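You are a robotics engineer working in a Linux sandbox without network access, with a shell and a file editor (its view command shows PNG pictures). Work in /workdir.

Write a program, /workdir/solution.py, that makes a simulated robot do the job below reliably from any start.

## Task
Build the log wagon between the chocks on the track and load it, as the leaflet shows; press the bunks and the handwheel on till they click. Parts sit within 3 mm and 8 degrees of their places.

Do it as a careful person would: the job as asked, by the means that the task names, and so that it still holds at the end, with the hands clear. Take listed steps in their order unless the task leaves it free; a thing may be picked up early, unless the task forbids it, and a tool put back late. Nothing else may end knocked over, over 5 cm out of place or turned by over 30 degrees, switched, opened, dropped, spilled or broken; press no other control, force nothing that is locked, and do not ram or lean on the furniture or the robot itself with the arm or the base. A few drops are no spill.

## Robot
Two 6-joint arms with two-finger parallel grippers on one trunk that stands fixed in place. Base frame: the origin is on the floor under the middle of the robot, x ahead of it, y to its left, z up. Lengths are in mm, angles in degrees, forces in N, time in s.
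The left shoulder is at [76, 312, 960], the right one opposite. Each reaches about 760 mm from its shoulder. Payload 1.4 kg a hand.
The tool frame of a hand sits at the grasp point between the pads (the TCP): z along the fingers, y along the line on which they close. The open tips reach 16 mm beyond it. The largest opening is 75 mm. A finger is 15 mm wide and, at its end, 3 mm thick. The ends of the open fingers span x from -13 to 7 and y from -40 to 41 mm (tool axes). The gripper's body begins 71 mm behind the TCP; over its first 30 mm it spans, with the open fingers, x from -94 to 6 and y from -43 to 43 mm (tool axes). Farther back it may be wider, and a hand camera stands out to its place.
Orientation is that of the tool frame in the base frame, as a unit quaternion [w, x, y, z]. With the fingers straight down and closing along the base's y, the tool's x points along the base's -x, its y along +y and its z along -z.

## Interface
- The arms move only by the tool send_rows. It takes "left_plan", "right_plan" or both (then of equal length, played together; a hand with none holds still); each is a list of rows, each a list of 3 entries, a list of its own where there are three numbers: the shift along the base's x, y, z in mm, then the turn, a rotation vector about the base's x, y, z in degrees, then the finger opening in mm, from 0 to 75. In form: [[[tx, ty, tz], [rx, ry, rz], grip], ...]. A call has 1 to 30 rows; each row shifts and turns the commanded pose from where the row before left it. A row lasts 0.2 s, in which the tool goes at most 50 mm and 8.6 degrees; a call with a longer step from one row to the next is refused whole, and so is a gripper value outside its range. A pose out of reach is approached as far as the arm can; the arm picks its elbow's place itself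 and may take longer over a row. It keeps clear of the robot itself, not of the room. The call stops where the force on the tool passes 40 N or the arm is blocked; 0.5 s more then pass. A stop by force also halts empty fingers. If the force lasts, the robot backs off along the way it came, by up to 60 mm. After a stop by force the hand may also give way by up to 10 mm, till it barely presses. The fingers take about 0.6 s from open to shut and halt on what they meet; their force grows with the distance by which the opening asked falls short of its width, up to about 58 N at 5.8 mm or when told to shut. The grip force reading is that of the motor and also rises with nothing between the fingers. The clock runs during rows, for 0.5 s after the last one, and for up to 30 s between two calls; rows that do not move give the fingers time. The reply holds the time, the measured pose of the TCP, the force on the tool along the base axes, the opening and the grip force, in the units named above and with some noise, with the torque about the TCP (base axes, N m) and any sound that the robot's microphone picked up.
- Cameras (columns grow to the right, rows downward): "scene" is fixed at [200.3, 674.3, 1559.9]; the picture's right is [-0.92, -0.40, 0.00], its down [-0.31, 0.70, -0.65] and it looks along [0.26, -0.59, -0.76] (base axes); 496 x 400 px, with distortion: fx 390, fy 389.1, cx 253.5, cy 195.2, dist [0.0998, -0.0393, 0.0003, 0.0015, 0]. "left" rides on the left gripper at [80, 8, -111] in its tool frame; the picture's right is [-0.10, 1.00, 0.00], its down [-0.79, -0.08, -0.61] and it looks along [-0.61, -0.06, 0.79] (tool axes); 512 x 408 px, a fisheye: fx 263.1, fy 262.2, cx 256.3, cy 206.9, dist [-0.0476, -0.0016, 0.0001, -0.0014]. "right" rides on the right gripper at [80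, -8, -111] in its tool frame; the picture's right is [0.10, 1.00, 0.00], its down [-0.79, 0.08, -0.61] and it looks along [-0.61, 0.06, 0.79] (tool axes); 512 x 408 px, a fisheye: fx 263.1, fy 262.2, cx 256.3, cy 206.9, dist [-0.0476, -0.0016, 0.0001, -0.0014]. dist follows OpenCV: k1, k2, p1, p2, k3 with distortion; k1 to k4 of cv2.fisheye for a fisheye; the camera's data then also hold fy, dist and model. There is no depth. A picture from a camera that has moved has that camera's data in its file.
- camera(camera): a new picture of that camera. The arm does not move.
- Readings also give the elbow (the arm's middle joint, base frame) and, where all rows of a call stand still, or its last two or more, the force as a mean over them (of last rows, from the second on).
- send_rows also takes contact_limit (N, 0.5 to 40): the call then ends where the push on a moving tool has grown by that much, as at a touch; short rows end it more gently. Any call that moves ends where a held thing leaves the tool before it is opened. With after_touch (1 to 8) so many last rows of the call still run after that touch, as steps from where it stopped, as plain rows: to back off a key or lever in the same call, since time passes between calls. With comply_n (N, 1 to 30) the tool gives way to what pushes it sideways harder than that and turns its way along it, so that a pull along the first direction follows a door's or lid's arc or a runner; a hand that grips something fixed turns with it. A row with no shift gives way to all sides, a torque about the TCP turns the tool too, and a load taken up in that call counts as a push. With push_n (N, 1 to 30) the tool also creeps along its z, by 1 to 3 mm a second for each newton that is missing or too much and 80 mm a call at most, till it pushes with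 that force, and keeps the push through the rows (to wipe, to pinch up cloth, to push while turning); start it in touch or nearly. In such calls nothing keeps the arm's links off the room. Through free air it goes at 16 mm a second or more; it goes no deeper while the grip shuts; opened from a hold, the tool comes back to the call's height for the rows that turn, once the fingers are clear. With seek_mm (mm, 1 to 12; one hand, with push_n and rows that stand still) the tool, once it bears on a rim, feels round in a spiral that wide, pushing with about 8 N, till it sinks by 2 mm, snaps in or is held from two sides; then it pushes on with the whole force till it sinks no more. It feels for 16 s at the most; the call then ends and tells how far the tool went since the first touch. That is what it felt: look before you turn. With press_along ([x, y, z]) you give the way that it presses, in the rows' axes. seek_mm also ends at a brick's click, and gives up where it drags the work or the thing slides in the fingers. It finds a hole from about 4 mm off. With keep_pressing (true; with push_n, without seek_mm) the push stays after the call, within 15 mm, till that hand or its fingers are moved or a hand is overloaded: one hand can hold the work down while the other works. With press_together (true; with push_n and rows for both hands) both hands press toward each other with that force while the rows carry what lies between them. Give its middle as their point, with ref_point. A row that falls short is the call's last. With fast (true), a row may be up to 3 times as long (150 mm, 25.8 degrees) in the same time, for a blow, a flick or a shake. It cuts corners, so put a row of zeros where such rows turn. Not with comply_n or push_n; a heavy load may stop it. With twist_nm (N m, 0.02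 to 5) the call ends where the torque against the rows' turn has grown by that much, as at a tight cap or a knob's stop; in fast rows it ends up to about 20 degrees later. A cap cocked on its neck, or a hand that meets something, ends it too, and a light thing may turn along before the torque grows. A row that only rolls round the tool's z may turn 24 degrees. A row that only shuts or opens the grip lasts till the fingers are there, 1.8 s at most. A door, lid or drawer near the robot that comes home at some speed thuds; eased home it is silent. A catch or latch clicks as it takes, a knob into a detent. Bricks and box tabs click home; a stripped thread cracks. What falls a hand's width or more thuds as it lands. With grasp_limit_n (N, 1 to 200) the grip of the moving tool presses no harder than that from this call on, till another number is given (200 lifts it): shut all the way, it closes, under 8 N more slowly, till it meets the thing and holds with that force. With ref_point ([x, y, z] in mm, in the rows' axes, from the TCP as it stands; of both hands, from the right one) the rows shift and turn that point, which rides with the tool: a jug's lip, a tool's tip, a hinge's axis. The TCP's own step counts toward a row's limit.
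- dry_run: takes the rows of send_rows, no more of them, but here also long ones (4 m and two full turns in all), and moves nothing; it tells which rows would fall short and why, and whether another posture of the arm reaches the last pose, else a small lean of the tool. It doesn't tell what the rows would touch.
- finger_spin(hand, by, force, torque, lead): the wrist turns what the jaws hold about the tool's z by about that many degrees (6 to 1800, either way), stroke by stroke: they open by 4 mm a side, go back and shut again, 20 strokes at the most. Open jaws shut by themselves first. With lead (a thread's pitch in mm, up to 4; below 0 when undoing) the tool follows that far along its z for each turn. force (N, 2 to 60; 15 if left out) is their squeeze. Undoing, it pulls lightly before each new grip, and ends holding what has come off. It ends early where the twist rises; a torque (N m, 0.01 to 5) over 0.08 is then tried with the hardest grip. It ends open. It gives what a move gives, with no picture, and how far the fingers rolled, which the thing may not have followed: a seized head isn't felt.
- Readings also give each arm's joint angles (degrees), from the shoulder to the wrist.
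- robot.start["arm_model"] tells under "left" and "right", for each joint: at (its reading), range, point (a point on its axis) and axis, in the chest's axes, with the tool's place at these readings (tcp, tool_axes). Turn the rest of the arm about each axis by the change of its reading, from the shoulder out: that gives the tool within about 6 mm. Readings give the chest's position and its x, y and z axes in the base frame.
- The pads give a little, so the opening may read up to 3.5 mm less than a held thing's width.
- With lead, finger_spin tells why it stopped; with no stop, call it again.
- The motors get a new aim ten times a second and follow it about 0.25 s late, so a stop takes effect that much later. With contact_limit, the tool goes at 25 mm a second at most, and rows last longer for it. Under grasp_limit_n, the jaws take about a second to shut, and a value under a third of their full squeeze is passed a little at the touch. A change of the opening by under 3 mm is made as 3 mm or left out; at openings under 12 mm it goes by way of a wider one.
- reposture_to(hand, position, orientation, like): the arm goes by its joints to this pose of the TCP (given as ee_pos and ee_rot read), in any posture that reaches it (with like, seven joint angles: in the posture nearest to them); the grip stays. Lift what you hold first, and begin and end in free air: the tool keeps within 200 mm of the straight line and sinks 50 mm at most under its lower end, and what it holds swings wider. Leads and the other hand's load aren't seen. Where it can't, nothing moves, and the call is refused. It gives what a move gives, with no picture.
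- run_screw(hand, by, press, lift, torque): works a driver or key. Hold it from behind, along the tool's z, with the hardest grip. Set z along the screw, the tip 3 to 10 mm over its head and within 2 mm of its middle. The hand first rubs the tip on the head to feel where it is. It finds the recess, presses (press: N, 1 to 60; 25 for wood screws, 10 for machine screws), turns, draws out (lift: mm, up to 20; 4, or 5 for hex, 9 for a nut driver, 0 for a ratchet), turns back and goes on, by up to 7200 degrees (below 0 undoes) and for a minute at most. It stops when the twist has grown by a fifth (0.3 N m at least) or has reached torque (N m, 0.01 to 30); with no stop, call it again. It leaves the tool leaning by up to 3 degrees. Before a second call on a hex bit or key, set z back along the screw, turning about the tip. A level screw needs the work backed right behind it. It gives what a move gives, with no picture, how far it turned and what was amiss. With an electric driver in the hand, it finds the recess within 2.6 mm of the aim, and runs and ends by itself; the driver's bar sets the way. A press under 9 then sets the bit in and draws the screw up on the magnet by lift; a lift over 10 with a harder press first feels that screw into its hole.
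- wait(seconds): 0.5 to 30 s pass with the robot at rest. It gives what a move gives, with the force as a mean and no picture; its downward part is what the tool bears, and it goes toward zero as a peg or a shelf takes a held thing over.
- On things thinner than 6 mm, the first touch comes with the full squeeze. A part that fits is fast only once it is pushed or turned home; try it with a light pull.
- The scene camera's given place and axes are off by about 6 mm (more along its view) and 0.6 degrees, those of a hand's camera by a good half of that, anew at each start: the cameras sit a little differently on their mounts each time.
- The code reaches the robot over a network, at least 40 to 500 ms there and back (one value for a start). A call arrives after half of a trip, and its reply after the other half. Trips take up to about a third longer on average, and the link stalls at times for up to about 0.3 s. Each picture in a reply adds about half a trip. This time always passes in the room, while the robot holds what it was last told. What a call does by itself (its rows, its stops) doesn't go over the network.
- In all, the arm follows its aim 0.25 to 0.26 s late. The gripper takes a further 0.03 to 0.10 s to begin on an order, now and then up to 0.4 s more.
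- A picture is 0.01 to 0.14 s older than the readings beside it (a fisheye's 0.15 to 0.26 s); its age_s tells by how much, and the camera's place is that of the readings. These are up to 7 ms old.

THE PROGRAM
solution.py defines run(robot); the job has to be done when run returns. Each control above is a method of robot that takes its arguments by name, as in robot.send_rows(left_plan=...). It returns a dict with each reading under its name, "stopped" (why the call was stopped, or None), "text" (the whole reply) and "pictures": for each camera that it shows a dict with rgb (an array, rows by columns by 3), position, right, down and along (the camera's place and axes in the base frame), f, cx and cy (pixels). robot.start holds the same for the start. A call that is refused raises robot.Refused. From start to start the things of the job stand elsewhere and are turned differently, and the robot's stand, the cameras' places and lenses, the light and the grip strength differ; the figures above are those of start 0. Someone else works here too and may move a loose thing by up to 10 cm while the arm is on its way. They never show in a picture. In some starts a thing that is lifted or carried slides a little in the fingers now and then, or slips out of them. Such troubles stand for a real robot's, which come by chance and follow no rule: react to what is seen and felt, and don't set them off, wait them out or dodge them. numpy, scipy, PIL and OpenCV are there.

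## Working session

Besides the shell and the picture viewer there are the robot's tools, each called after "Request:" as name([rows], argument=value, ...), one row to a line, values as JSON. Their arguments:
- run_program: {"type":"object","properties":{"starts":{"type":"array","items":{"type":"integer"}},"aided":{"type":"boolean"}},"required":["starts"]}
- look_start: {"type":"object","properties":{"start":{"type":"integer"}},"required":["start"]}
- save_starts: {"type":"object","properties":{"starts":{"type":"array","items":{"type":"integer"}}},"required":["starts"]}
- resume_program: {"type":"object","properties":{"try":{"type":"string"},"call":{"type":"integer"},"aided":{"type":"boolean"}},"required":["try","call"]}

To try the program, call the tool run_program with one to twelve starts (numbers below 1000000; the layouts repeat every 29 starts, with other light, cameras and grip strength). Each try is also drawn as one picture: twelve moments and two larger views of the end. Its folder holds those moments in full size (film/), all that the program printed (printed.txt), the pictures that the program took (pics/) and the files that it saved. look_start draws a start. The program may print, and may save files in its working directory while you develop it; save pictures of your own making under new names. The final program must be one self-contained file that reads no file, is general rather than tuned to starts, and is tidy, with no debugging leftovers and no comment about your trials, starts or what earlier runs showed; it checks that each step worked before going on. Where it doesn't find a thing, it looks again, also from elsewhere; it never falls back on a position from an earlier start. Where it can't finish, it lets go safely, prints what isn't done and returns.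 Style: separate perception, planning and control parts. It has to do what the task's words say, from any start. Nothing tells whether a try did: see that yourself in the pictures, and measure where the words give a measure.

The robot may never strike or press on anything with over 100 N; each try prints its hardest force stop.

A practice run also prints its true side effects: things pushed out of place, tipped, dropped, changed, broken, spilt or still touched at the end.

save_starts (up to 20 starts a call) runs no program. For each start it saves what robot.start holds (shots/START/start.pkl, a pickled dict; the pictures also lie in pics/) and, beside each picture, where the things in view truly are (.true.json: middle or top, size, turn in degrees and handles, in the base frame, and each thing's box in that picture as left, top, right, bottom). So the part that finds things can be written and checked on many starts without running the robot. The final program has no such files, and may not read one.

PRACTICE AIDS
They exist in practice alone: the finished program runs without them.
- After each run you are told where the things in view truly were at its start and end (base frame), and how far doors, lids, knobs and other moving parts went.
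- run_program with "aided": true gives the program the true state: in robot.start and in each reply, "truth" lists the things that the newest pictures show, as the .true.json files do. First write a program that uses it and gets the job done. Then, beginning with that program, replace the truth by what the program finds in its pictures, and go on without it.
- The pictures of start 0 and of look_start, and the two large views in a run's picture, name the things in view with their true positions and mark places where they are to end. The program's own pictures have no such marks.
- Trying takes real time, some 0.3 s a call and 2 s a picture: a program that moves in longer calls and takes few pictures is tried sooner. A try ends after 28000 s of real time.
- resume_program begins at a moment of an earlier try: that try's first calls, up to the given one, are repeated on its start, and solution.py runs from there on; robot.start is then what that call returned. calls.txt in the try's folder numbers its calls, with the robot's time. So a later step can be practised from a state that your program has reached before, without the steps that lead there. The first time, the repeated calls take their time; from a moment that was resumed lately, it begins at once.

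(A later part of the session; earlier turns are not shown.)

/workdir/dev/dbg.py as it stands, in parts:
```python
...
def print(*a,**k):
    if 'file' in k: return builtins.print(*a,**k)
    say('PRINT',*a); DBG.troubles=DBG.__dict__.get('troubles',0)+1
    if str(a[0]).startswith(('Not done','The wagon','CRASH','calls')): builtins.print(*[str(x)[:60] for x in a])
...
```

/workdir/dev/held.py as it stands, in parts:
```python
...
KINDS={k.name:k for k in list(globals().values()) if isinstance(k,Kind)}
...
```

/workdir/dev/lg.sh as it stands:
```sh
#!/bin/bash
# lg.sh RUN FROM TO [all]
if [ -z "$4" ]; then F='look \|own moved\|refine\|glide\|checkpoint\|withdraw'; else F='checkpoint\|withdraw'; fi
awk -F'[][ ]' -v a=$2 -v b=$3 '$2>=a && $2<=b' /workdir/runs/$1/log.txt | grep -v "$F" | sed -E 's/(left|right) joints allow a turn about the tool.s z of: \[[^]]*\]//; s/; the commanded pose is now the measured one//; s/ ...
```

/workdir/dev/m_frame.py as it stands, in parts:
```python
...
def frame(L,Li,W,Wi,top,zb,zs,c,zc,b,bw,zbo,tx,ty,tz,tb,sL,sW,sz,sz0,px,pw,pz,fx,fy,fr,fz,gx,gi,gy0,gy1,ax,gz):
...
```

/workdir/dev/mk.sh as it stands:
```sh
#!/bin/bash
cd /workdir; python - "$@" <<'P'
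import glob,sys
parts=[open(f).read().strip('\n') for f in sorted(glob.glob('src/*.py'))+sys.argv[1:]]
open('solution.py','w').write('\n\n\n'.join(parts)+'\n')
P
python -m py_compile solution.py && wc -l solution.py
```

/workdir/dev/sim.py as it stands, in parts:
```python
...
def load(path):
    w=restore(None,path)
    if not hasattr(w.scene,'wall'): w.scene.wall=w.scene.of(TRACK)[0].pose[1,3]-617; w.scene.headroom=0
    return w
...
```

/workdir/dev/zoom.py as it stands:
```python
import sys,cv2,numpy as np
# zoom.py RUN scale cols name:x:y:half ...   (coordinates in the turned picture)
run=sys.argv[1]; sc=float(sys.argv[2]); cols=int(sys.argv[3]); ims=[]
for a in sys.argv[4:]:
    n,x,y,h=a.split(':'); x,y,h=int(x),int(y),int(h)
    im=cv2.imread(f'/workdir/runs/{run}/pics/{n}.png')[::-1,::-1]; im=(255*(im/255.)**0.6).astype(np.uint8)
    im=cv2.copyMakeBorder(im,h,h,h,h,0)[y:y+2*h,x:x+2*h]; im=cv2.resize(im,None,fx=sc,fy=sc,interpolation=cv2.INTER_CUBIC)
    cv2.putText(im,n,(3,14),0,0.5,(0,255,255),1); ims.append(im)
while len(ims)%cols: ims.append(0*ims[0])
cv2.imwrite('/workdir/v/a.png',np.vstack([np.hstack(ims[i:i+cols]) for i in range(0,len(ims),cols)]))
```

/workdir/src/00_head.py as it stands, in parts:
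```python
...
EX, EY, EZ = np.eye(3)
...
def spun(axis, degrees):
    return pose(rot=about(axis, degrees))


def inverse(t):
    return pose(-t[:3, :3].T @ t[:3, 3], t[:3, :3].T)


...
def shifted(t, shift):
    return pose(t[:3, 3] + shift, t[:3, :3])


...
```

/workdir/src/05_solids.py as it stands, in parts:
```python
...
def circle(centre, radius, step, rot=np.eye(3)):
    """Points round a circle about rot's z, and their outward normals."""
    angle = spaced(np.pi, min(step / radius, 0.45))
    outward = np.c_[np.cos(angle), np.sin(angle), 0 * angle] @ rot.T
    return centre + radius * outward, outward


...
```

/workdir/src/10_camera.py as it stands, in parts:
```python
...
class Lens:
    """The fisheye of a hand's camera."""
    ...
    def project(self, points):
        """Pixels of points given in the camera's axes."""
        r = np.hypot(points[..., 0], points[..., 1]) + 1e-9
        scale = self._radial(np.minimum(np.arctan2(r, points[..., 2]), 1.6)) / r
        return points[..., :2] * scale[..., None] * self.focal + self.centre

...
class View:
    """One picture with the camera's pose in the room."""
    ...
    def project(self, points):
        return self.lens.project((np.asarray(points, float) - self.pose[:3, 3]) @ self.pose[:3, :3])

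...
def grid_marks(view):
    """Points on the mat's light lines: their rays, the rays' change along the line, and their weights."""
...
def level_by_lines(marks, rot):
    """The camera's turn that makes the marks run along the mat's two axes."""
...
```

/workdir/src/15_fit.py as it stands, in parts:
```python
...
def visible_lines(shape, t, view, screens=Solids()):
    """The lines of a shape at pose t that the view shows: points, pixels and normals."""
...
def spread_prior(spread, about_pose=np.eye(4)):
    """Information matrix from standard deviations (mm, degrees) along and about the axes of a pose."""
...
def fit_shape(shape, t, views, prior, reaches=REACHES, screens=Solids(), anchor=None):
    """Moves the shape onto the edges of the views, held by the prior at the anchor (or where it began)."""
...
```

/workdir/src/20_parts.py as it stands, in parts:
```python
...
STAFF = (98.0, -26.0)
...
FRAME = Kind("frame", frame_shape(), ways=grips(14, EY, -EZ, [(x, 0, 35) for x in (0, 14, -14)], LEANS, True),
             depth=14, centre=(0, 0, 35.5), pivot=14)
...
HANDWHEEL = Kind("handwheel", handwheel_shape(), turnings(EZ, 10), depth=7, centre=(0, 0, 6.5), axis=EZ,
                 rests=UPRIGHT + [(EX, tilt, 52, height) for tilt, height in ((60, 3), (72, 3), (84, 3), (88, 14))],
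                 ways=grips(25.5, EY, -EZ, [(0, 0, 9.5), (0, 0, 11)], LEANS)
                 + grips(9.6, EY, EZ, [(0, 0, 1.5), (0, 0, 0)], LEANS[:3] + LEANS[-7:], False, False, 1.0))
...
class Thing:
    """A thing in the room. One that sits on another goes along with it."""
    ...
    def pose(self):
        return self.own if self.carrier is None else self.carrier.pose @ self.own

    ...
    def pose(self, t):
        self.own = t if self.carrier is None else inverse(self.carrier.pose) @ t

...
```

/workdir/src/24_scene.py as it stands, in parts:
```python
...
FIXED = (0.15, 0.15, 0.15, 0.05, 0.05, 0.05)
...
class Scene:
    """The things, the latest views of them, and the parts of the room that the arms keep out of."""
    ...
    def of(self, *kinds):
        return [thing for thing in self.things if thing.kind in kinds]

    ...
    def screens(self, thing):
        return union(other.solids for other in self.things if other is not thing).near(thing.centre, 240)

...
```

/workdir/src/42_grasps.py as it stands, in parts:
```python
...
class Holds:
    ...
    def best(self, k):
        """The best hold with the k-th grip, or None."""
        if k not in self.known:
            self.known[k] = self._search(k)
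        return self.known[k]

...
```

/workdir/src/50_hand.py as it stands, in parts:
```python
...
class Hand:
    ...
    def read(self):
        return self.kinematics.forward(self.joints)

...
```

View /workdir/v/a.png

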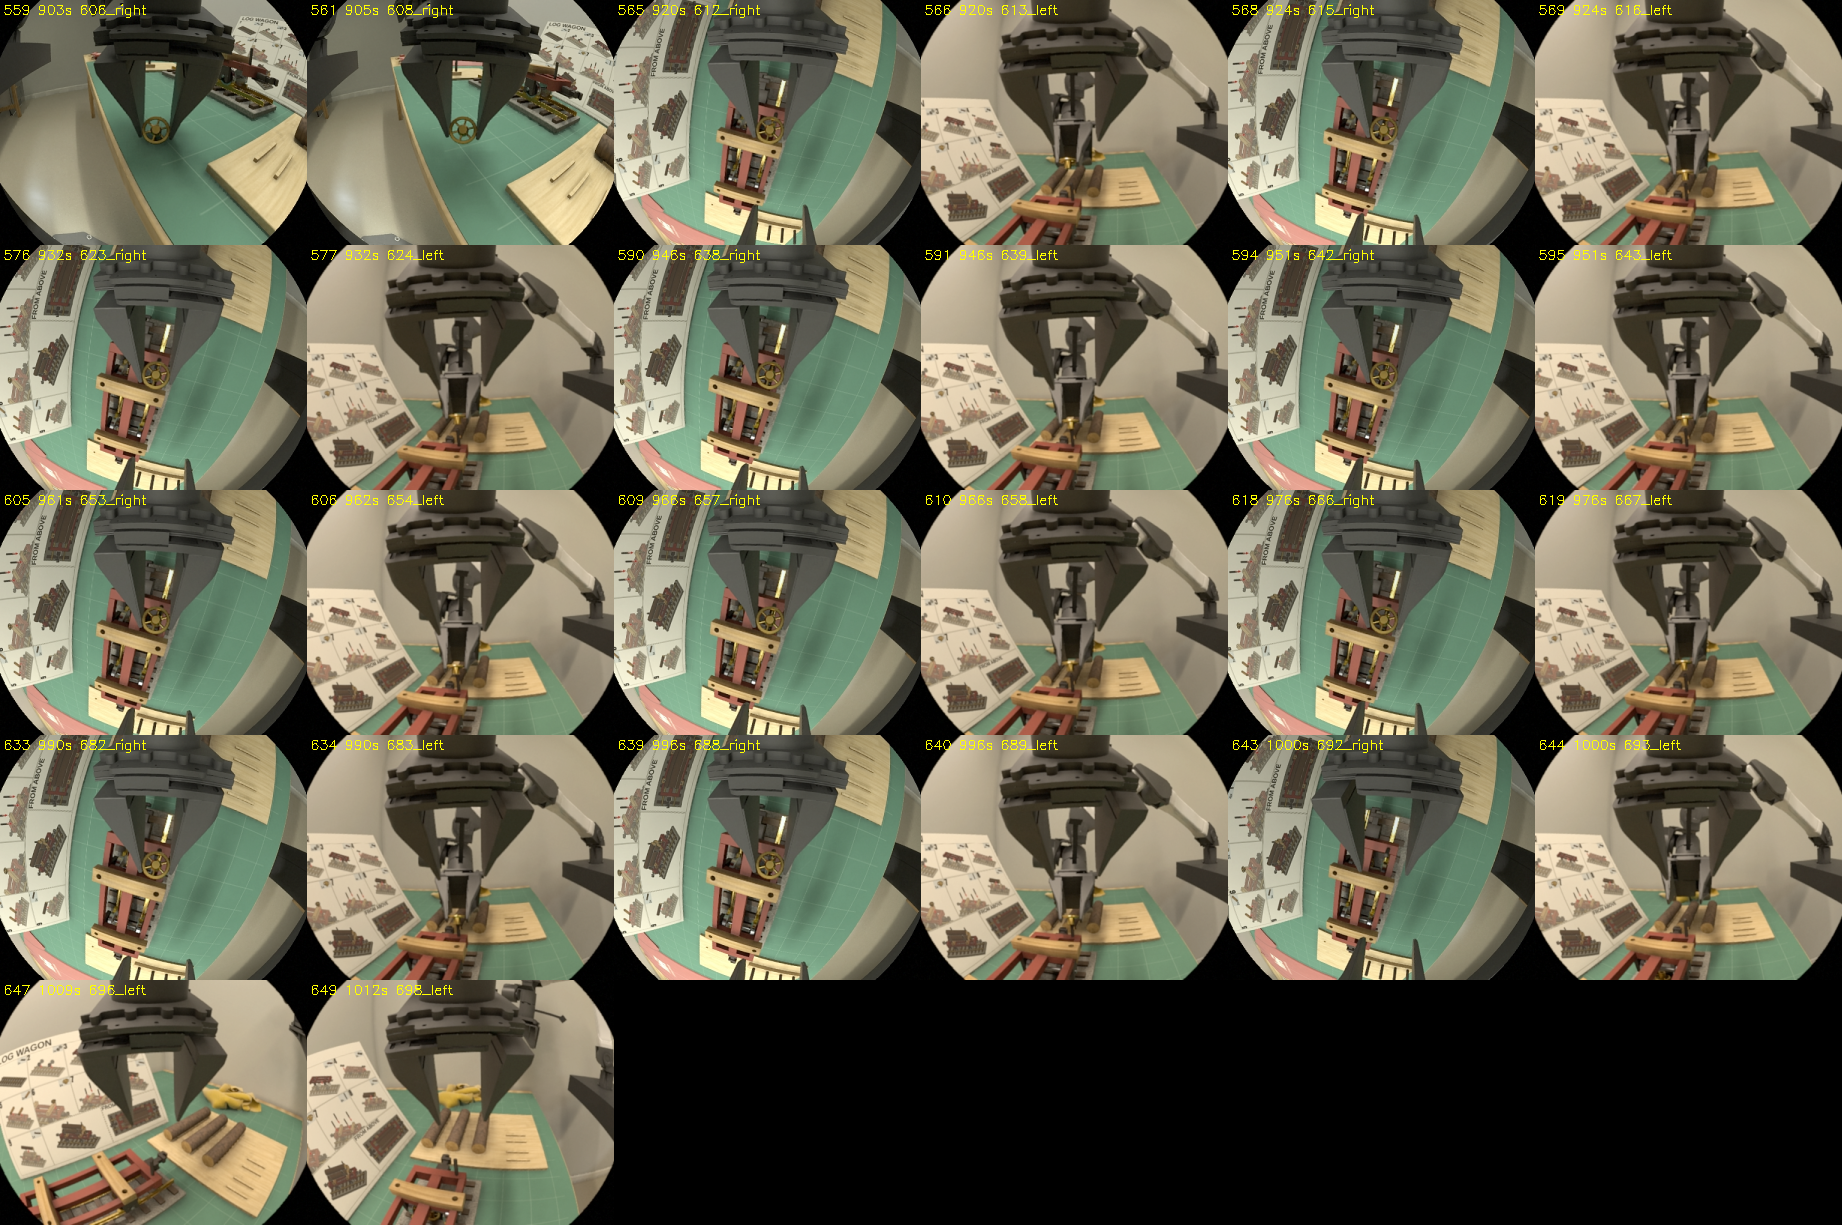

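```bash
cd /workdir && python dev/zoom.py 085_start303 4 5 624_left:250:295:45 654_left:250:295:45 667_left:250:295:45 683_left:250:295:45 689_left:250:295:45 623_right:255:215:45 666_right:255:215:45 682_right:255:215:45 688_right:255:215:45 692_right:255:215:45; grep -n "def handwheel_shape" -A8 src/20_parts.py; grep -n "def frame_shape" -A22 src/20_parts.py | grep -n -i "post\|cylinder"; grep -n "handwheel" src/20_parts.py | tail -2
```

```text
53:def handwheel_shape():
54-    hub = cylinder((0, 0, 0), (0, 0, 10.5), 4.8) + cylinder((0, 0, 11), (0, 0, 13), 3.6)
55-    return Shape(hub + cylinder((0, 0, 9.9), (0, 0, 12), 12.5), 2.0, rings=[((0, 0, 12), 10.1, EZ)])
56-
57-
58-def bunk_shape():
59-    holes = [((0, 35 * s, 14), 3.15, EZ) for s in SIDES]
60-    return Shape(box(both_ways(8.9), both_ways(43.9), (0, 14)), 3.0, rings=holes,
61-                 slot=box(both_ways(4.1), both_ways(12.1), (0, 8)))
2:29-    parts = [box(both_ways(93), both_ways(7), (29.5, DECK_Z)), cylinder((*STAFF, 40), (*STAFF, 70.8), 2.5)]
14:41-    parts = [cylinder((0, -38, 0), (0, 38, 0), 3)]
16:43-        parts += [cylinder((0, a * s, 0), (0, b * s, 0), r) for a, b, r in ((20.3, 21.2, 18), (21, 27.6, 16))]
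295:    handwheel = Place("handwheel", HANDWHEEL, frame, pose((*STAFF, 64)))
300:    return [*wheelsets, frame, *couplers, *bunks, handwheel, *stakes, *logs]
```

View /workdir/v/a.png

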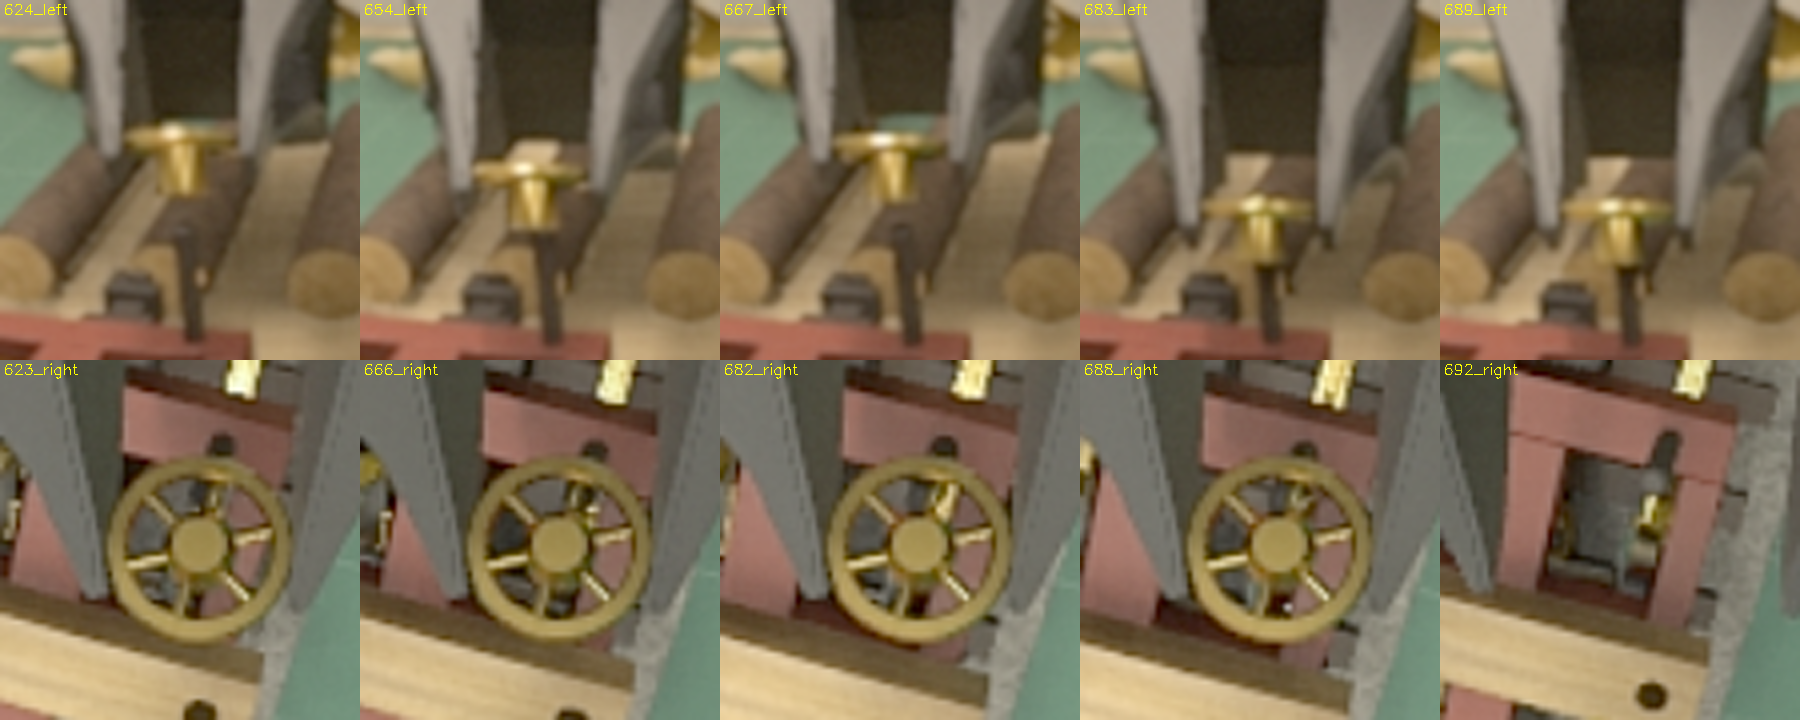

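```bash
cd /workdir && cat dev/ld.py | head -30; cat runs/085_start303/pics/612_right.json | cut -c1-700; sed -n '/def snap/,/def look/p' src/60_worker.py; sed -n 1,53p src/16_register.py; ls -t dev/*.py | head -12
```

```text
import builtins, os
os.chdir('/tmp')
_src=open('/workdir/solution.py').read()
exec(_src)
print=builtins.print
class R: pass
{"position": [512.5, -58.8, 1013.0], "right": [0.9692, 0.2205, 0.1098], "down": [0.2448, -0.9121, -0.3289], "along": [0.0276, 0.3457, -0.9379], "f": 263.1, "cx": 256.3, "cy": 206.9, "fy": 262.2, "dist": [-0.0476, -0.0016, 0.0001, -0.0014], "model": "fisheye", "age_s": 0.23}
    def snap(self, hand):
        """A new picture, taken at rest and placed by the mat's grid."""
        for _ in range(3):
            view = View(self.link.call("camera", camera=hand.side)["pictures"][hand.side], hand.lens, hand.opening)
            if gap(view.pose, hand.kinematics.forward(hand.motors) @ hand.nominal_mount)[0] < 4:
                break
            self.link.call("wait", seconds=0.5)
        view.read, view.screens = hand.read, self.other(hand).solids
        if hand.mount_support < 0.7 and not hand.held:
            mount, share = measure_mount(view, hand.nominal_mount)
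            if share > hand.mount_support:
                hand.calibration.mount, hand.mount_support = mount, share
        view.mount = hand.calibration.mount
        expected, covariance = hand.calibration.expect(view.read)
        self.scene.origin = register(view, expected, covariance, self.scene.origin)
        if view.share and np.trace(covariance[:2, :2]) > 25:
            self.scene.pick_square(view)
        self.scene.views.append(view)
        return view

    def look(self, hands, spreads=None, expected=None):
# ======================================================================================================
# Perception: placing each picture in the room
# ======================================================================================================

STEADY = np.diag(np.r_[[0.12] * 3, np.radians([0.03] * 3)] ** 2)


def measure_mount(view, nominal):
    """The camera's pose on the gripper, from the fingers' silhouettes, and how well they bear it out."""
    in_tool, prior, offsets = copy.copy(view), spread_prior([4, 4, 4, 0.2, 0.2, 0.2]), (-9, -6, -3, 0, 3, 6, 9)
    in_tool.pose = nominal
    guesses = [pose(nominal[:3, :3] @ step) for step in itertools.product(offsets, offsets, (-6, 0, 6))]
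    best = best_fit(view.fingers, guesses, [in_tool], prior, Solids(), lambda fit: fit.support, np.eye(4))
    return inverse(best.pose) @ nominal, best.support


def combined(prior, information):
    """The covariance left by a prior and a picture, no picture being trusted beyond its own steadiness."""
    return np.linalg.inv(prior + np.linalg.solve(np.eye(6) + information @ STEADY, information))


def register(view, expected, covariance, origin):
    """Places the view by the mat's grid, or else where it was expected. Gives the grid's origin, if known."""
    def turned_to(rot):
        twist = rotvec(rot @ expected[:3, :3].T)
        return nudged(expected, covariance[:, 3:] @ np.linalg.solve(covariance[3:, 3:], twist))

    view.pose, view.covariance, view.share = expected, covariance, 0.0
    marks = grid_marks(view)
    if marks is None:
        return origin
    widths, prior, fits = (4, 3, 2, 1.5, 1, 0.7, 0.5, 0.5), np.linalg.inv(covariance), []
    if origin is not None:
        fits.append((*fit_grid(marks, expected, origin, widths, expected, prior), origin))
    if not fits or fits[0][2] < 0.75:
        levelled = level_by_lines(marks, expected[:3, :3])
        for rot in (levelled, *(about(axis, 2.5 * s) @ levelled for axis in (EX, EY) for s in (-1, 1))):
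            guess, corner = search_grid(marks, turned_to(rot), origin)
            fits.append((*fit_grid(marks, guess, corner, widths, guess, prior / 4), corner))
            if fits[-1][2] > 0.75:
                break
    camera, information, share, corner = max(fits, key=lambda fit: fit[2])
    slip = (turned_to(camera[:3, :3]) - camera)[:2, 3]
    if origin is None:
        corner = corner + slip
    else:
        slip -= wrapped(slip, GRID)
    camera = shifted(camera, np.r_[slip, 0])
    surprise = difference(camera, expected)
    if share < 0.6 or surprise @ prior @ surprise > 150:
        return origin
    view.pose, view.covariance, view.share = camera, combined(prior, information), share
    return corner
dev/clean_085.py
dev/held2.py
dev/rack3.py
dev/rack2.py
dev/rackstat.py
dev/ovh.py
dev/ownstrip.py
dev/held3.py
dev/lowstat.py
dev/held.py
dev/clean_081.py
dev/strip.py
```

```bash
cd /workdir && dev/mk.sh dev/dbg.py
```

```text
3403 solution.py
```

Request:
run_program(starts=[303,302])

```text
start 303: the program ran to its end; ended at 1758 s after 1149 calls; force stops 0; side effects: none; picture: runs/086_start303/film.png
truly, at the start (base frame, mm): wheelset middle [392.0, -69.0, 764.0], turned 51.0 degrees; wheelset middle [411.0, -172.0, 768.0], turned -90.0 degrees; wagon frame middle [500.0, 412.0, 785.0], turned -4.0 degrees; knuckle coupler middle [449.0, 292.0, 756.0], turned 177.0 degrees; knuckle coupler middle [582.0, 283.0, 756.0], turned -40.0 degrees; stake middle [372.0, 333.0, 783.0], turned -94.0 degrees; stake middle [409.0, 330.0, 783.0], turned -94.0 degrees; stake middle [445.0, 328.0, 783.0], turned -94.0 degrees; stake middle [482.0, 325.0, 783.0], turned -94.0 degrees; log middle [607.0, -187.0, 765.0], turned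 -90.0 degrees; log middle [551.0, -186.0, 765.0], turned -90.0 degrees; log middle [495.0, -186.0, 765.0], turned -90.0 degrees; log bunk middle [411.0, -226.0, 757.0], turned -90.0 degrees; log bunk middle [371.0, -300.0, 756.0], turned -164.0 degrees; brake handwheel middle [647.0, 331.0, 750.0], turned 100.0 degrees; wagon frame board middle [497.0, 372.0, 752.0], turned -94.0 degrees
truly, at the end (base frame, mm): wheelset middle [536.0, 152.0, 784.0], turned 90.0 degrees; wheelset middle [536.0, 48.0, 784.0], turned -90.0 degrees; wagon frame middle [537.0, 99.0, 810.0], turned -90.0 degrees; knuckle coupler middle [536.0, -26.0, 803.0], turned -90.0 degrees; knuckle coupler middle [537.0, 225.0, 803.0], turned 90.0 degrees; stake middle [572.0, 151.0, 850.0], turned -130.0 degrees; stake middle [572.0, 48.0, 850.0], turned -77.0 degrees; stake middle [501.0, 47.0, 850.0], turned 170.0 degrees; stake middle [502.0, 151.0, 850.0], turned -79.0 degrees; log middle [536.0, 100.0, 870.0], turned -91.0 degrees; log middle [521.0, 98.0, 845.0], turned -91.0 degrees; log middle [551.0, 98.0, 845.0], turned -91.0 degrees; log bunk middle [536.0, 47.0, 823.0], turned -90.0 degrees; log bunk middle [537.0, 151.0, 823.0], turned 90.0 degrees; brake handwheel middle [510.0, 1.0, 845.0], turned -163.0 degrees; wagon frame board middle [498.0, 372.0, 752.0], turned -94.0 degrees
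The wagon is built and loaded.
calls 1149 cpu 266

start 302: the program ran to its end; ended at 1892 s after 984 calls; force stops 0; side effects: none; picture: runs/086_start302/film.png
truly, at the start (base frame, mm): wheelset middle [300.0, -108.0, 764.0], turned 79.0 degrees; wheelset middle [350.0, -179.0, 768.0], turned -93.0 degrees; wagon frame middle [445.0, 405.0, 785.0], turned 0.0 degrees; knuckle coupler middle [477.0, 318.0, 756.0], turned -90.0 degrees; knuckle coupler middle [709.0, 284.0, 748.0], turned 65.0 degrees; stake middle [323.0, 317.0, 783.0], turned -90.0 degrees; stake middle [360.0, 317.0, 783.0], turned -90.0 degrees; stake middle [397.0, 317.0, 783.0], turned -90.0 degrees; stake middle [434.0, 317.0, 783.0], turned -90.0 degrees; log middle [545.0, -204.0, 765.0], turned -93.0 degrees; log middle [489.0, -201.0, 765.0], turned -93.0 degrees; log middle [433.0, -198.0, 765.0], turned -93.0 degrees; log bunk middle [347.0, -233.0, 757.0], turned -93.0 degrees; log bunk middle [344.0, -281.0, 757.0], turned -93.0 degrees; brake handwheel middle [654.0, 329.0, 748.0], turned 120.0 degrees; wheel and log board middle [431.0, -198.0, 748.0], turned -93.0 degrees
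truly, at the end (base frame, mm): wheelset middle [486.0, 49.0, 784.0], turned 90.0 degrees; wheelset middle [485.0, 153.0, 784.0], turned -90.0 degrees; wagon frame middle [486.0, 101.0, 810.0], turned -90.0 degrees; knuckle coupler middle [486.0, 227.0, 803.0], turned 90.0 degrees; knuckle coupler middle [486.0, -25.0, 803.0], turned -90.0 degrees; stake middle [451.0, 49.0, 850.0], turned -41.0 degrees; stake middle [451.0, 153.0, 850.0], turned 177.0 degrees; stake middle [523.0, 153.0, 850.0], turned -111.0 degrees; stake middle [523.0, 49.0, 850.0], turned -153.0 degrees; log middle [318.0, 99.0, 757.0], turned -60.0 degrees; log middle [503.0, 99.0, 845.0], turned -90.0 degrees; log middle [473.0, 101.0, 845.0], turned -90.0 degrees; log bunk middle [486.0, 49.0, 823.0], turned -90.0 degrees; log bunk middle [486.0, 153.0, 823.0], turned -90.0 degrees; brake handwheel middle [460.0, 3.0, 845.0], turned 155.0 degrees; wagon frame board middle [446.0, 365.0, 752.0], turned -90.0 degrees
Not done: far log, top log
calls 984 cpu 283
```

```bash
cd /workdir; grep "PRINT" runs/086_start302/log.txt | cut -c1-150; n=$(grep -n "PLAN far log" runs/086_start302/log.txt | head -1 | sed 's/.*:\[\([0-9]*\) .*/\1/'); W=170 dev/lg.sh 086_start302 $n 990 | cut -c1-170 | head -70
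```

```text
[983 241s] PRINT far log: no hand has room to put it in
[983 245s] PRINT far log: no hand has room to put it in
[983 248s] PRINT far log: no hand has room to put it in
[983 252s] PRINT far log: no hand has room to put it in
[983 255s] PRINT far log: no hand has room to put it in
[983 258s] PRINT far log: no hand has room to put it in
[983 261s] PRINT far log: no hand has room to put it in
[983 264s] PRINT far log: no hand has room to put it in
[983 267s] PRINT far log: no hand has room to put it in
[983 270s] PRINT far log: no hand has room to put it in
[983 273s] PRINT far log: no hand has room to put it in
[983 276s] PRINT far log: no hand has room to put it in
[983 279s] PRINT far log: no hand has room to put it in
[983 282s] PRINT far log: no hand has room to put it in
[984 283s] PRINT Not done: far log, top log
[984 283s] PRINT calls 984 cpu 283
737 run RESULT near stake of the left bunk [-0.65 0.15 -0.23] 0.3
737 PLAN far log [ 490.91 -200.78 764.33] right cost 1.3 take [ 0.07 0.5 -0.86] 46 put [ 0.29 0.5 -0.82] 38 stage None 0.4s
751 take opening 28.6
751 PATH 3 0.4s
767 align [ 0.01 -0.97 11.51] 0.1
776 lower 6.5 [0.5 0.67 6.53] 0.1 [0.5 0.5 0.7]
783 lower 2 [0.42 0.39 2.45] 0.2 [0.9 0.9 1.5]
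785 let_go [ 2.1 2.8 -1. ]
787 run RESULT far log [1.6 1.18 0.11] 0.3
787 PLAN near log [ 435.05 -197.73 765.55] right cost 4.2 take [ 0.07 0.17 -0.98] 46 put [ 0.63 0.17 -0.76] 38 stage None 6.0s
789 PATH 3 0.2s
802 take opening 28.6
802 PATH 3 0.4s
816 align [0.2 0.32 9.97] 0.4
825 lower 6.5 [ 0.98 -0.33 6.28] 0.5 [ 1.9 3.7 -1. ]
836 lower 2 [0.23 0.18 2.37] 0.5 [-3.2 -3.6 -1.4]
838 let_go [ 3.6 5.3 -0.2]
840 run RESULT near log [0.06 2.67 0.19] 0.4
840 PLAN top log [ 546.46 -204.42 765.7 ] right cost 1.6 take [ 0. 0.64 -0.77] 46 put [ 0.14 0.64 -0.75] 38 stage None 0.2s
852 take opening 28.6
852 PATH 3 0.3s
864 align [ 0.23 0.06 10.78] 0.2
871 lower 6.5 [0.07 0.21 6.71] 0.4 [1.6 1.1 0.4]
879 lower 2 [-1.41 0.48 2.36] 0.4 [1.7 0.9 0.8]
892 lower 2 [ 0.28 -0.18 2.98] 0.7 [-4.4 -3. 0.1]
894 let_go [ 0. 0.2 -1.8]
896 run RESULT top log [0.7 2.46 0.88] 0.4
908 review None
915 search [523.31 152.93 819.2 ]
928 search [491.04 99.17 869.88]
942 search [475.13 101.2 844.1 ]
956 search [506.03 99.67 843.97]
956 PLAN BLOCKERS far log [('log', array([491.04, 99.17, 869.88])), ('log', array([506.03, 99.67, 843.97]))]
969 take opening 28.8
969 PATH 3 0.5s
982 let_go [ 0.3 -1.4 -2.1]
983 set_down None
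983 PLAN BLOCKERS far log [('log', array([506.03, 99.67, 843.97]))]
983 PRINT far log: no hand has room to put it in
983 PLAN BLOCKERS far log [('log', array([506.03, 99.67, 843.97]))]
983 PRINT far log: no hand has room to put it in
983 PLAN BLOCKERS far log [('log', array([506.03, 99.67, 843.97]))]
983 PRINT far log: no hand has room to put it in
983 PLAN BLOCKERS far log [('log', array([506.03, 99.67, 843.97]))]
983 PRINT far log: no hand has room to put it in
983 PLAN BLOCKERS far log [('log', array([506.03, 99.67, 843.97]))]
983 PRINT far log: no hand has room to put it in
983 PLAN BLOCKERS far log [('log', array([506.03, 99.67, 843.97]))]
983 PRINT far log: no hand has room to put it in
983 PLAN BLOCKERS far log [('log', array([506.03, 99.67, 843.97]))]
983 PRINT far log: no hand has room to put it in
983 PLAN BLOCKERS far log [('log', array([506.03, 99.67, 843.97]))]
983 PRINT far log: no hand has room to put it in
983 PLAN BLOCKERS far log [('log', array([506.03, 99.67, 843.97]))]
983 PRINT far log: no hand has room to put it in
983 PLAN BLOCKERS far log [('log', array([506.03, 99.67, 843.97]))]
983 PRINT far log: no hand has room to put it in
983 PLAN BLOCKERS far log [('log', array([506.03, 99.67, 843.97]))]
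983 PRINT far log: no hand has room to put it in
983 PLAN BLOCKERS far log [('log', array([506.03, 99.67, 843.97]))]
983 PRINT far log: no hand has room to put it in
983 PLAN BLOCKERS far log [('log', array([506.03, 99.67, 843.97]))]
983 PRINT far log: no hand has room to put it in
983 PLAN BLOCKERS far log [('log', array([506.03, 99.67, 843.97]))]
983 PRINT far log: no hand has room to put it in
984 PRINT Not done: far log, top log
984 PRINT calls 984 cpu 283
```

```bash
cd /workdir && grep "PLAN handwheel\|RESULT handwheel\|PRINT" runs/086_start303/log.txt | cut -c1-170; n=$(grep "PLAN handwheel" runs/086_start303/log.txt | head -1 | sed 's/^\[\([0-9]*\) .*/\1/'); W=140 dev/lg.sh 086_start303 $n $((n+95)) a | grep "handwheel\|align\|lower" | cut -c1-140 | head -40
```

```text
[567 153s] PLAN handwheel [645.66 330.82 750.73] left cost 4.2 take [ 0.5  -0.   -0.87] 41 put [-0.25 -0.43 -0.87] 31 stage [337.28 -15.4  747.03] 2.8s
[597 157s] PLAN handwheel [334.49 -20.71 750.14] right cost 2.2 take [ 0.22  0.36 -0.91] 42 put [ 0.43 -0.25 -0.87] 34 stage None 0.1s
[697 177s]    run RESULT handwheel [-0.32  0.08  0.72] 0.5
[1149 266s] PRINT The wagon is built and loaded.
[1149 266s] PRINT calls 1149 cpu 266
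567 PLAN handwheel [645.66 330.82 750.73] left cost 4.2 take [ 0.5 -0. -0.87] 41 put [-0.25 -0.43 -0.87] 31 stage [337.28 -15.4 747.03] 2.8s
571 handwheel 0.55/63 own moved [-0.18 0.43 -0.02 -0.01 -2.06 -1.11] at [639.99 331.29 747.24]
574 handwheel 0.38/63 own moved [-0.88 -0.78 -0.09 -0.1 -0.33 2.66] at [639.1 330.52 747.15]
581 handwheel 0.46/68 own moved [-0.25 0.15 -0.39 -0.05 0.04 0.24] at [337.04 -14.64 772.68]
583 handwheel 0.50/67 own moved [-0.26 -0. 1.44 0.07 -8.73 -0.59] at [338.16 -15.75 754.82]
590 handwheel 0.50/70 own moved [-0.2 0.27 -0.01 -2.52 1.49 -0.16] at [337.72 -15.5 747.02]
597 refine handwheel [334.49 -20.71 750.14] s0.68 p0.52 up 0.58 3 0.6s
597 FIND handwheel 1 3 views -> [array([334.49, -20.71, 750.14])] 0
597 PLAN handwheel [334.49 -20.71 750.14] right cost 2.2 take [ 0.22 0.36 -0.91] 42 put [ 0.43 -0.25 -0.87] 34 stage None 0.1s
600 handwheel 0.70/116 own moved [-0.03 0.33 0.02 0.08 -0.07 -0.36] at [337.16 -15.81 746.4 ]
603 handwheel 0.65/116 own moved [ 0.22 0.05 0.01 -0.23 0.06 -1.64] at [337.39 -15.76 746.41]
609 handwheel 0.55/106 own moved [ 0.18 -0.12 -0.01 -0.25 0.08 0.06] at [337.27 -15.7 746.4 ]
611 handwheel 0.54/118 own moved [ 2.77 -0.03 1.57 0.36 13.36 0.08] at [337.2 -16.49 766.09]
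616 handwheel 0.66/120 0.63/121 own moved [ 1.18 0. -2.55 -0.15 0.48 -0.02] at [515.21 4.41 868.72]
619 handwheel 0.81/119 0.60/124 own moved [-2.63 0.21 3.19 -0.25 -1.93 -0.07] at [509.06 -1.41 847.4 ]
630 handwheel 0.82/119 0.54/123 own moved [ 0.05 0.01 -0.08 -0.01 -0.05 -0.01] at [509.6 1.82 853.92]
638 handwheel 0.81/118 0.54/125 own moved [-0.2 -0.09 0.1 0.41 -0.56 0.12] at [509.06 2.17 852.69]
648 align [-0.01 0.16 8.06] 0.3
655 handwheel 0.82/117 0.47/123 own moved [ 0.25 0.02 -0.43 -0.22 -0.18 -0.08] at [510.8 2.34 843.68]
655 lower 3.5 [0.07 0.12 5.27] 0.6 [-4. -1.9 0.7]
659 handwheel 0.90/108 0.55/134 own moved [-2.04 0.17 0.91 -0.57 -6.34 -0.29] at [510.78 1.33 853.12]
```

```bash
cd /workdir && sed -n 296,300p src/20_parts.py; grep -n "^TOLERANCE" src/*.py; W=130 dev/lg.sh 086_start302 895 956 a | grep "frame 0\|log 0" | cut -c1-120 | head -12; cat > dev/off303.py <<'P'
import json,pickle,sys
exec(open('/workdir/dev/held.py').read().split("if __name__")[0])
d='/workdir/runs/086_start303'; lens={s:Lens(p) for s,p in pickle.load(open(d+'/lens.pkl','rb')).items() if s!='scene'}
ws={n:pickle.load(open(d+'/w/%03d.pkl'%n,'rb')) for n in (618,619)}
ref={w['side']:w for w in ws.values()}; print({s:(w['pose'][:3,3],w['pose'][:3,2]) for s,w in ref.items()})
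things=[Thing(KINDS[a],b) for a,b,c in ref['right']['things'] if a!='handwheel']; scene=Scene(); scene.things=things; frame=scene.of(FRAME)[0]
def js(run,name):
    p=json.load(open(f'/workdir/runs/{run}/pics/{name}.json')); p['rgb']=cv2.imread(f'/workdir/runs/{run}/pics/{name}.png')[...,::-1].copy(); return p
def placed(name,opening):
    side=name.split('_')[1]; v=View(js('085_start303',name),lens[side],opening); v.mount=ref[side]['mount']; best=None; p0=v.pose
    marks=grid_marks(v); rot=level_by_lines(marks,p0[:3,:3]); p0=pose(p0[:3,3],rot)
    for dx,dy,dz in itertools.product(range(-24,25,8),range(-24,25,8),(-8,0,8)):
        v.pose=shifted(p0,np.array([dx,dy,dz],float)); f=fit_shape(FRAME.shape,frame.pose,[v],spread_prior((5,5,5,0.7,0.7,2)),(6,5,4,3,2,1.5),scene.screens(frame))
        if best is None or f.support>best[0]: best=(f.support,frame.pose@inverse(f.pose)@v.pose)
    v.pose=best[1]; print(name,'frame support %.2f'%best[0],v.pose[:3,3],v.pose[:3,2]); return v
views=[placed('688_right',24),placed('689_left',ref['left']['opening'])]
goal=frame.pose@pose((*STAFF,64)); res=[]
for dy,dz,a in itertools.product((-4,0,4,8),(0,4),(-30,-20,-10,0,10,20,30)):
    g=shifted(goal@spun(EY,a),np.array([0,dy,dz],float)); f=fit_shape(HANDWHEEL.shape,g,views,spread_prior((3,3,3,8,8,8)))
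    e=inverse(goal)@f.pose; res.append((round(f.support,2),*np.round(e[:3,3],0),*np.round(np.degrees(e[:2,2]),0),*[round(fit_shape(HANDWHEEL.shape,f.pose,[v],spread_prior(FIXED),(1.5,)).support,2) for v in views]))
for r in sorted(set(res),reverse=True)[:14]: print(*r)
pickle.dump(([v.pose for v in views],goal),open('/tmp/off303.pkl','wb'))
P
time timeout 300 python dev/off303.py 2>&1 | tail -20 | cut -c1-200
```

```text
    stakes = [Place(f"{row} stake of the {bunk.name}", STAKE, bunk, pose((0, 35 * s, 4.3)))
              for row, s in rows.items() for bunk in bunks[::-1]]
    logs = [Place(f"{row} log", LOG, frame, pose((0, 15.4 * s, 70)), (0, -0.35 * s, 0), 48) for row, s in rows.items()]
    logs.append(Place("top log", LOG, frame, pose((0, 0, 95.7))))
    return [*wheelsets, frame, *couplers, *bunks, handwheel, *stakes, *logs]
src/20_parts.py:11:TOLERANCE = 3.1
896 log 0.66/155 0.63/158 own moved [ 0.41 2.64 -2.1 0. 0.65 0.84] at [491.03 99.79 870.05]
896 log 0.65/86 0.71/127 own moved [-0.59 -0.38 0.51 -0.02 -0.03 0.01] at [475.49 101.06 844.16]
896 log 0.72/62 0.80/120 own moved [-0.44 -0.02 0.41 0. -0.14 0.15] at [506.37 99.58 844.07]
896 frame 0.71/24 0.62/137 own moved [-0.4 -0. 0.15 -0.05 0.05 -0.01] at [488.68 100.59 773.47]
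902 frame 0.70/321 0.73/127 own moved [ 0.03 -0.63 0.58 -0.16 -0.32 -0.29] at [488.01 100.47 774.05]
902 log 0.67/143 0.63/142 own moved [ 1.87 0.06 -0.88 -0. -0.34 -0.13] at [490.67 98.33 869.76]
902 log 0.73/119 0.59/51 own moved [ 1.2 -0.2 -0.44 -0. -0.33 -0.37] at [474.81 100.21 844.34]
902 log 0.82/95 0.81/47 own moved [ 0.64 0.68 -0.16 0. -0.17 0.57] at [506.56 99.14 844.45]
908 frame 0.63/36 0.74/154 own moved [-1.13 -0.3 0.03 -0.28 0.23 0.69] at [487.67 101.7 774.16]
908 log 0.66/51 0.72/143 own moved [-0.59 0.1 0.44 -0. 0.2 -0.36] at [490.92 99.83 870.28]
908 log 0.60/22 0.70/106 own moved [ 1.48 0.23 0.05 0. -0.06 -0.11] at [475.05 99.53 844.56]
908 log 0.00/0 0.72/128 own moved [ 1.04 -0.28 -0.05 -0. 0.13 -1.16] at [506.31 99.28 844.4 ]
{'right': (array([499.2,  41.7, 992.8]), array([ 0.1, -0.4, -0.9])), 'left': (array([527.4, 278.1, 924.1]), array([-0.1, -1. ,  0.1]))}
688_right frame support 0.40 [503.7 -78.1 969.1] [ 0.1  0.4 -0.9]
689_left frame support 0.72 [458.  203.9 934.5] [ 0.2 -1.   0. ]
0.48 0.0 1.0 -1.0 15.0 -2.0 0.26 0.63
0.48 -2.0 1.0 0.0 15.0 -2.0 0.32 0.65
0.48 -2.0 1.0 0.0 15.0 -3.0 0.28 0.64
0.45 1.0 1.0 -1.0 27.0 0.0 0.36 0.6
0.44 2.0 1.0 -1.0 24.0 0.0 0.34 0.61
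0.44 -3.0 1.0 1.0 14.0 -2.0 0.23 0.63
0.44 -5.0 0.0 1.0 15.0 -2.0 0.22 0.63
0.43 3.0 1.0 -0.0 18.0 -1.0 0.38 0.47
0.43 3.0 1.0 -1.0 31.0 -9.0 0.43 0.38
0.43 -12.0 1.0 4.0 15.0 -0.0 0.23 0.63
0.42 -2.0 1.0 0.0 25.0 1.0 0.29 0.64
0.4 -10.0 1.0 4.0 15.0 -1.0 0.18 0.64
0.39 -4.0 -1.0 1.0 28.0 -1.0 0.31 0.5
0.38 4.0 1.0 2.0 18.0 -1.0 0.36 0.37
real	0m15.836s
user	0m15.599s
sys	0m0.167s
```

```bash
cd /workdir && python - <<'P'
s=open('dev/off303.py').read()
s=s.replace("""    for dx,dy,dz in itertools.product(range(-24,25,8),range(-24,25,8),(-8,0,8)):
""","""    print(name,'read',p0[:3,3])
    for dx,dy,dz in itertools.product(range(-42,43,6),range(-42,43,6),(-10,0,10)) if side=='right' else itertools.product(range(-24,25,8),range(-24,25,8),(-8,0,8)):
""").replace("(-4,0,4,8),(0,4),(-30","(-8,-4,0,4,8),(0,4),(-30")
s+='''
ims=[]
best=max(res); 
for v in views:
    im=v_rgb=None
'''
s=s[:s.index("ims=[]")]
s+='''
ims=[]; fits=[]
for dy,dz,a in itertools.product((-8,-4,0,4,8),(0,4),(-30,-20,-10,0,10,20,30)):
    fits.append(fit_shape(HANDWHEEL.shape,shifted(goal@spun(EY,a),np.array([0,dy,dz],float)),views,spread_prior((3,3,3,8,8,8))))
f=max(fits,key=lambda f:f.support)
for v,name in zip(views,('688_right','689_left')):
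    im=cv2.imread(f'/workdir/runs/085_start303/pics/{name}.png'); im=(255*(im/255.)**0.6).astype(np.uint8); c=v.project(f.pose[None,:3,3])[0]; x,y=int(c[0]),int(c[1]); h=70; sc=5
    im=cv2.resize(im[y-h:y+h,x-h:x+h],None,fx=sc,fy=sc,interpolation=cv2.INTER_CUBIC)
    for shape,t,col in ((FRAME.shape,frame.pose,(255,255,0)),(HANDWHEEL.shape,f.pose,(0,0,255))):
        for p in visible_lines(shape,t,v)[1]: cv2.circle(im,(int((p[0]-x+h+0.5)*sc),int((p[1]-y+h+0.5)*sc)),2,col,-1)
    ims.append(im[::-1,::-1])
cv2.imwrite('/workdir/v/a.png',np.hstack(ims))
'''
open('dev/off303.py','w').write(s)
P
time timeout 300 python dev/off303.py 2>&1 | tail -20 | cut -c1-200
```

```text
{'right': (array([499.2,  41.7, 992.8]), array([ 0.1, -0.4, -0.9])), 'left': (array([527.4, 278.1, 924.1]), array([-0.1, -1. ,  0.1]))}
688_right read [506.4 -52.6 985.7]
688_right frame support 0.41 [513.8 -69.9 971.7] [ 0.1  0.4 -0.9]
689_left read [450.  189.7 938.4]
689_left frame support 0.72 [458.  203.9 934.5] [ 0.2 -1.   0. ]
0.48 -0.0 0.0 -0.0 15.0 -3.0 0.28 0.62
0.47 -1.0 0.0 -0.0 15.0 -3.0 0.28 0.63
0.47 -2.0 1.0 0.0 15.0 -2.0 0.27 0.62
0.47 -6.0 2.0 2.0 15.0 -2.0 0.27 0.65
0.45 -6.0 0.0 2.0 15.0 -1.0 0.26 0.62
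0.44 -11.0 0.0 4.0 15.0 -2.0 0.23 0.63
0.42 -5.0 1.0 1.0 15.0 -2.0 0.19 0.62
0.42 -9.0 1.0 3.0 27.0 2.0 0.25 0.7
0.42 -12.0 1.0 4.0 14.0 -0.0 0.24 0.6
0.4 -5.0 0.0 2.0 13.0 -2.0 0.26 0.54
0.39 -6.0 3.0 1.0 25.0 -6.0 0.31 0.52
0.38 -2.0 -1.0 0.0 25.0 -1.0 0.28 0.55
0.38 -4.0 0.0 1.0 28.0 -1.0 0.25 0.54
0.37 -3.0 3.0 1.0 20.0 -8.0 0.25 0.56
real	0m45.253s
user	0m44.667s
sys	0m0.075s
```

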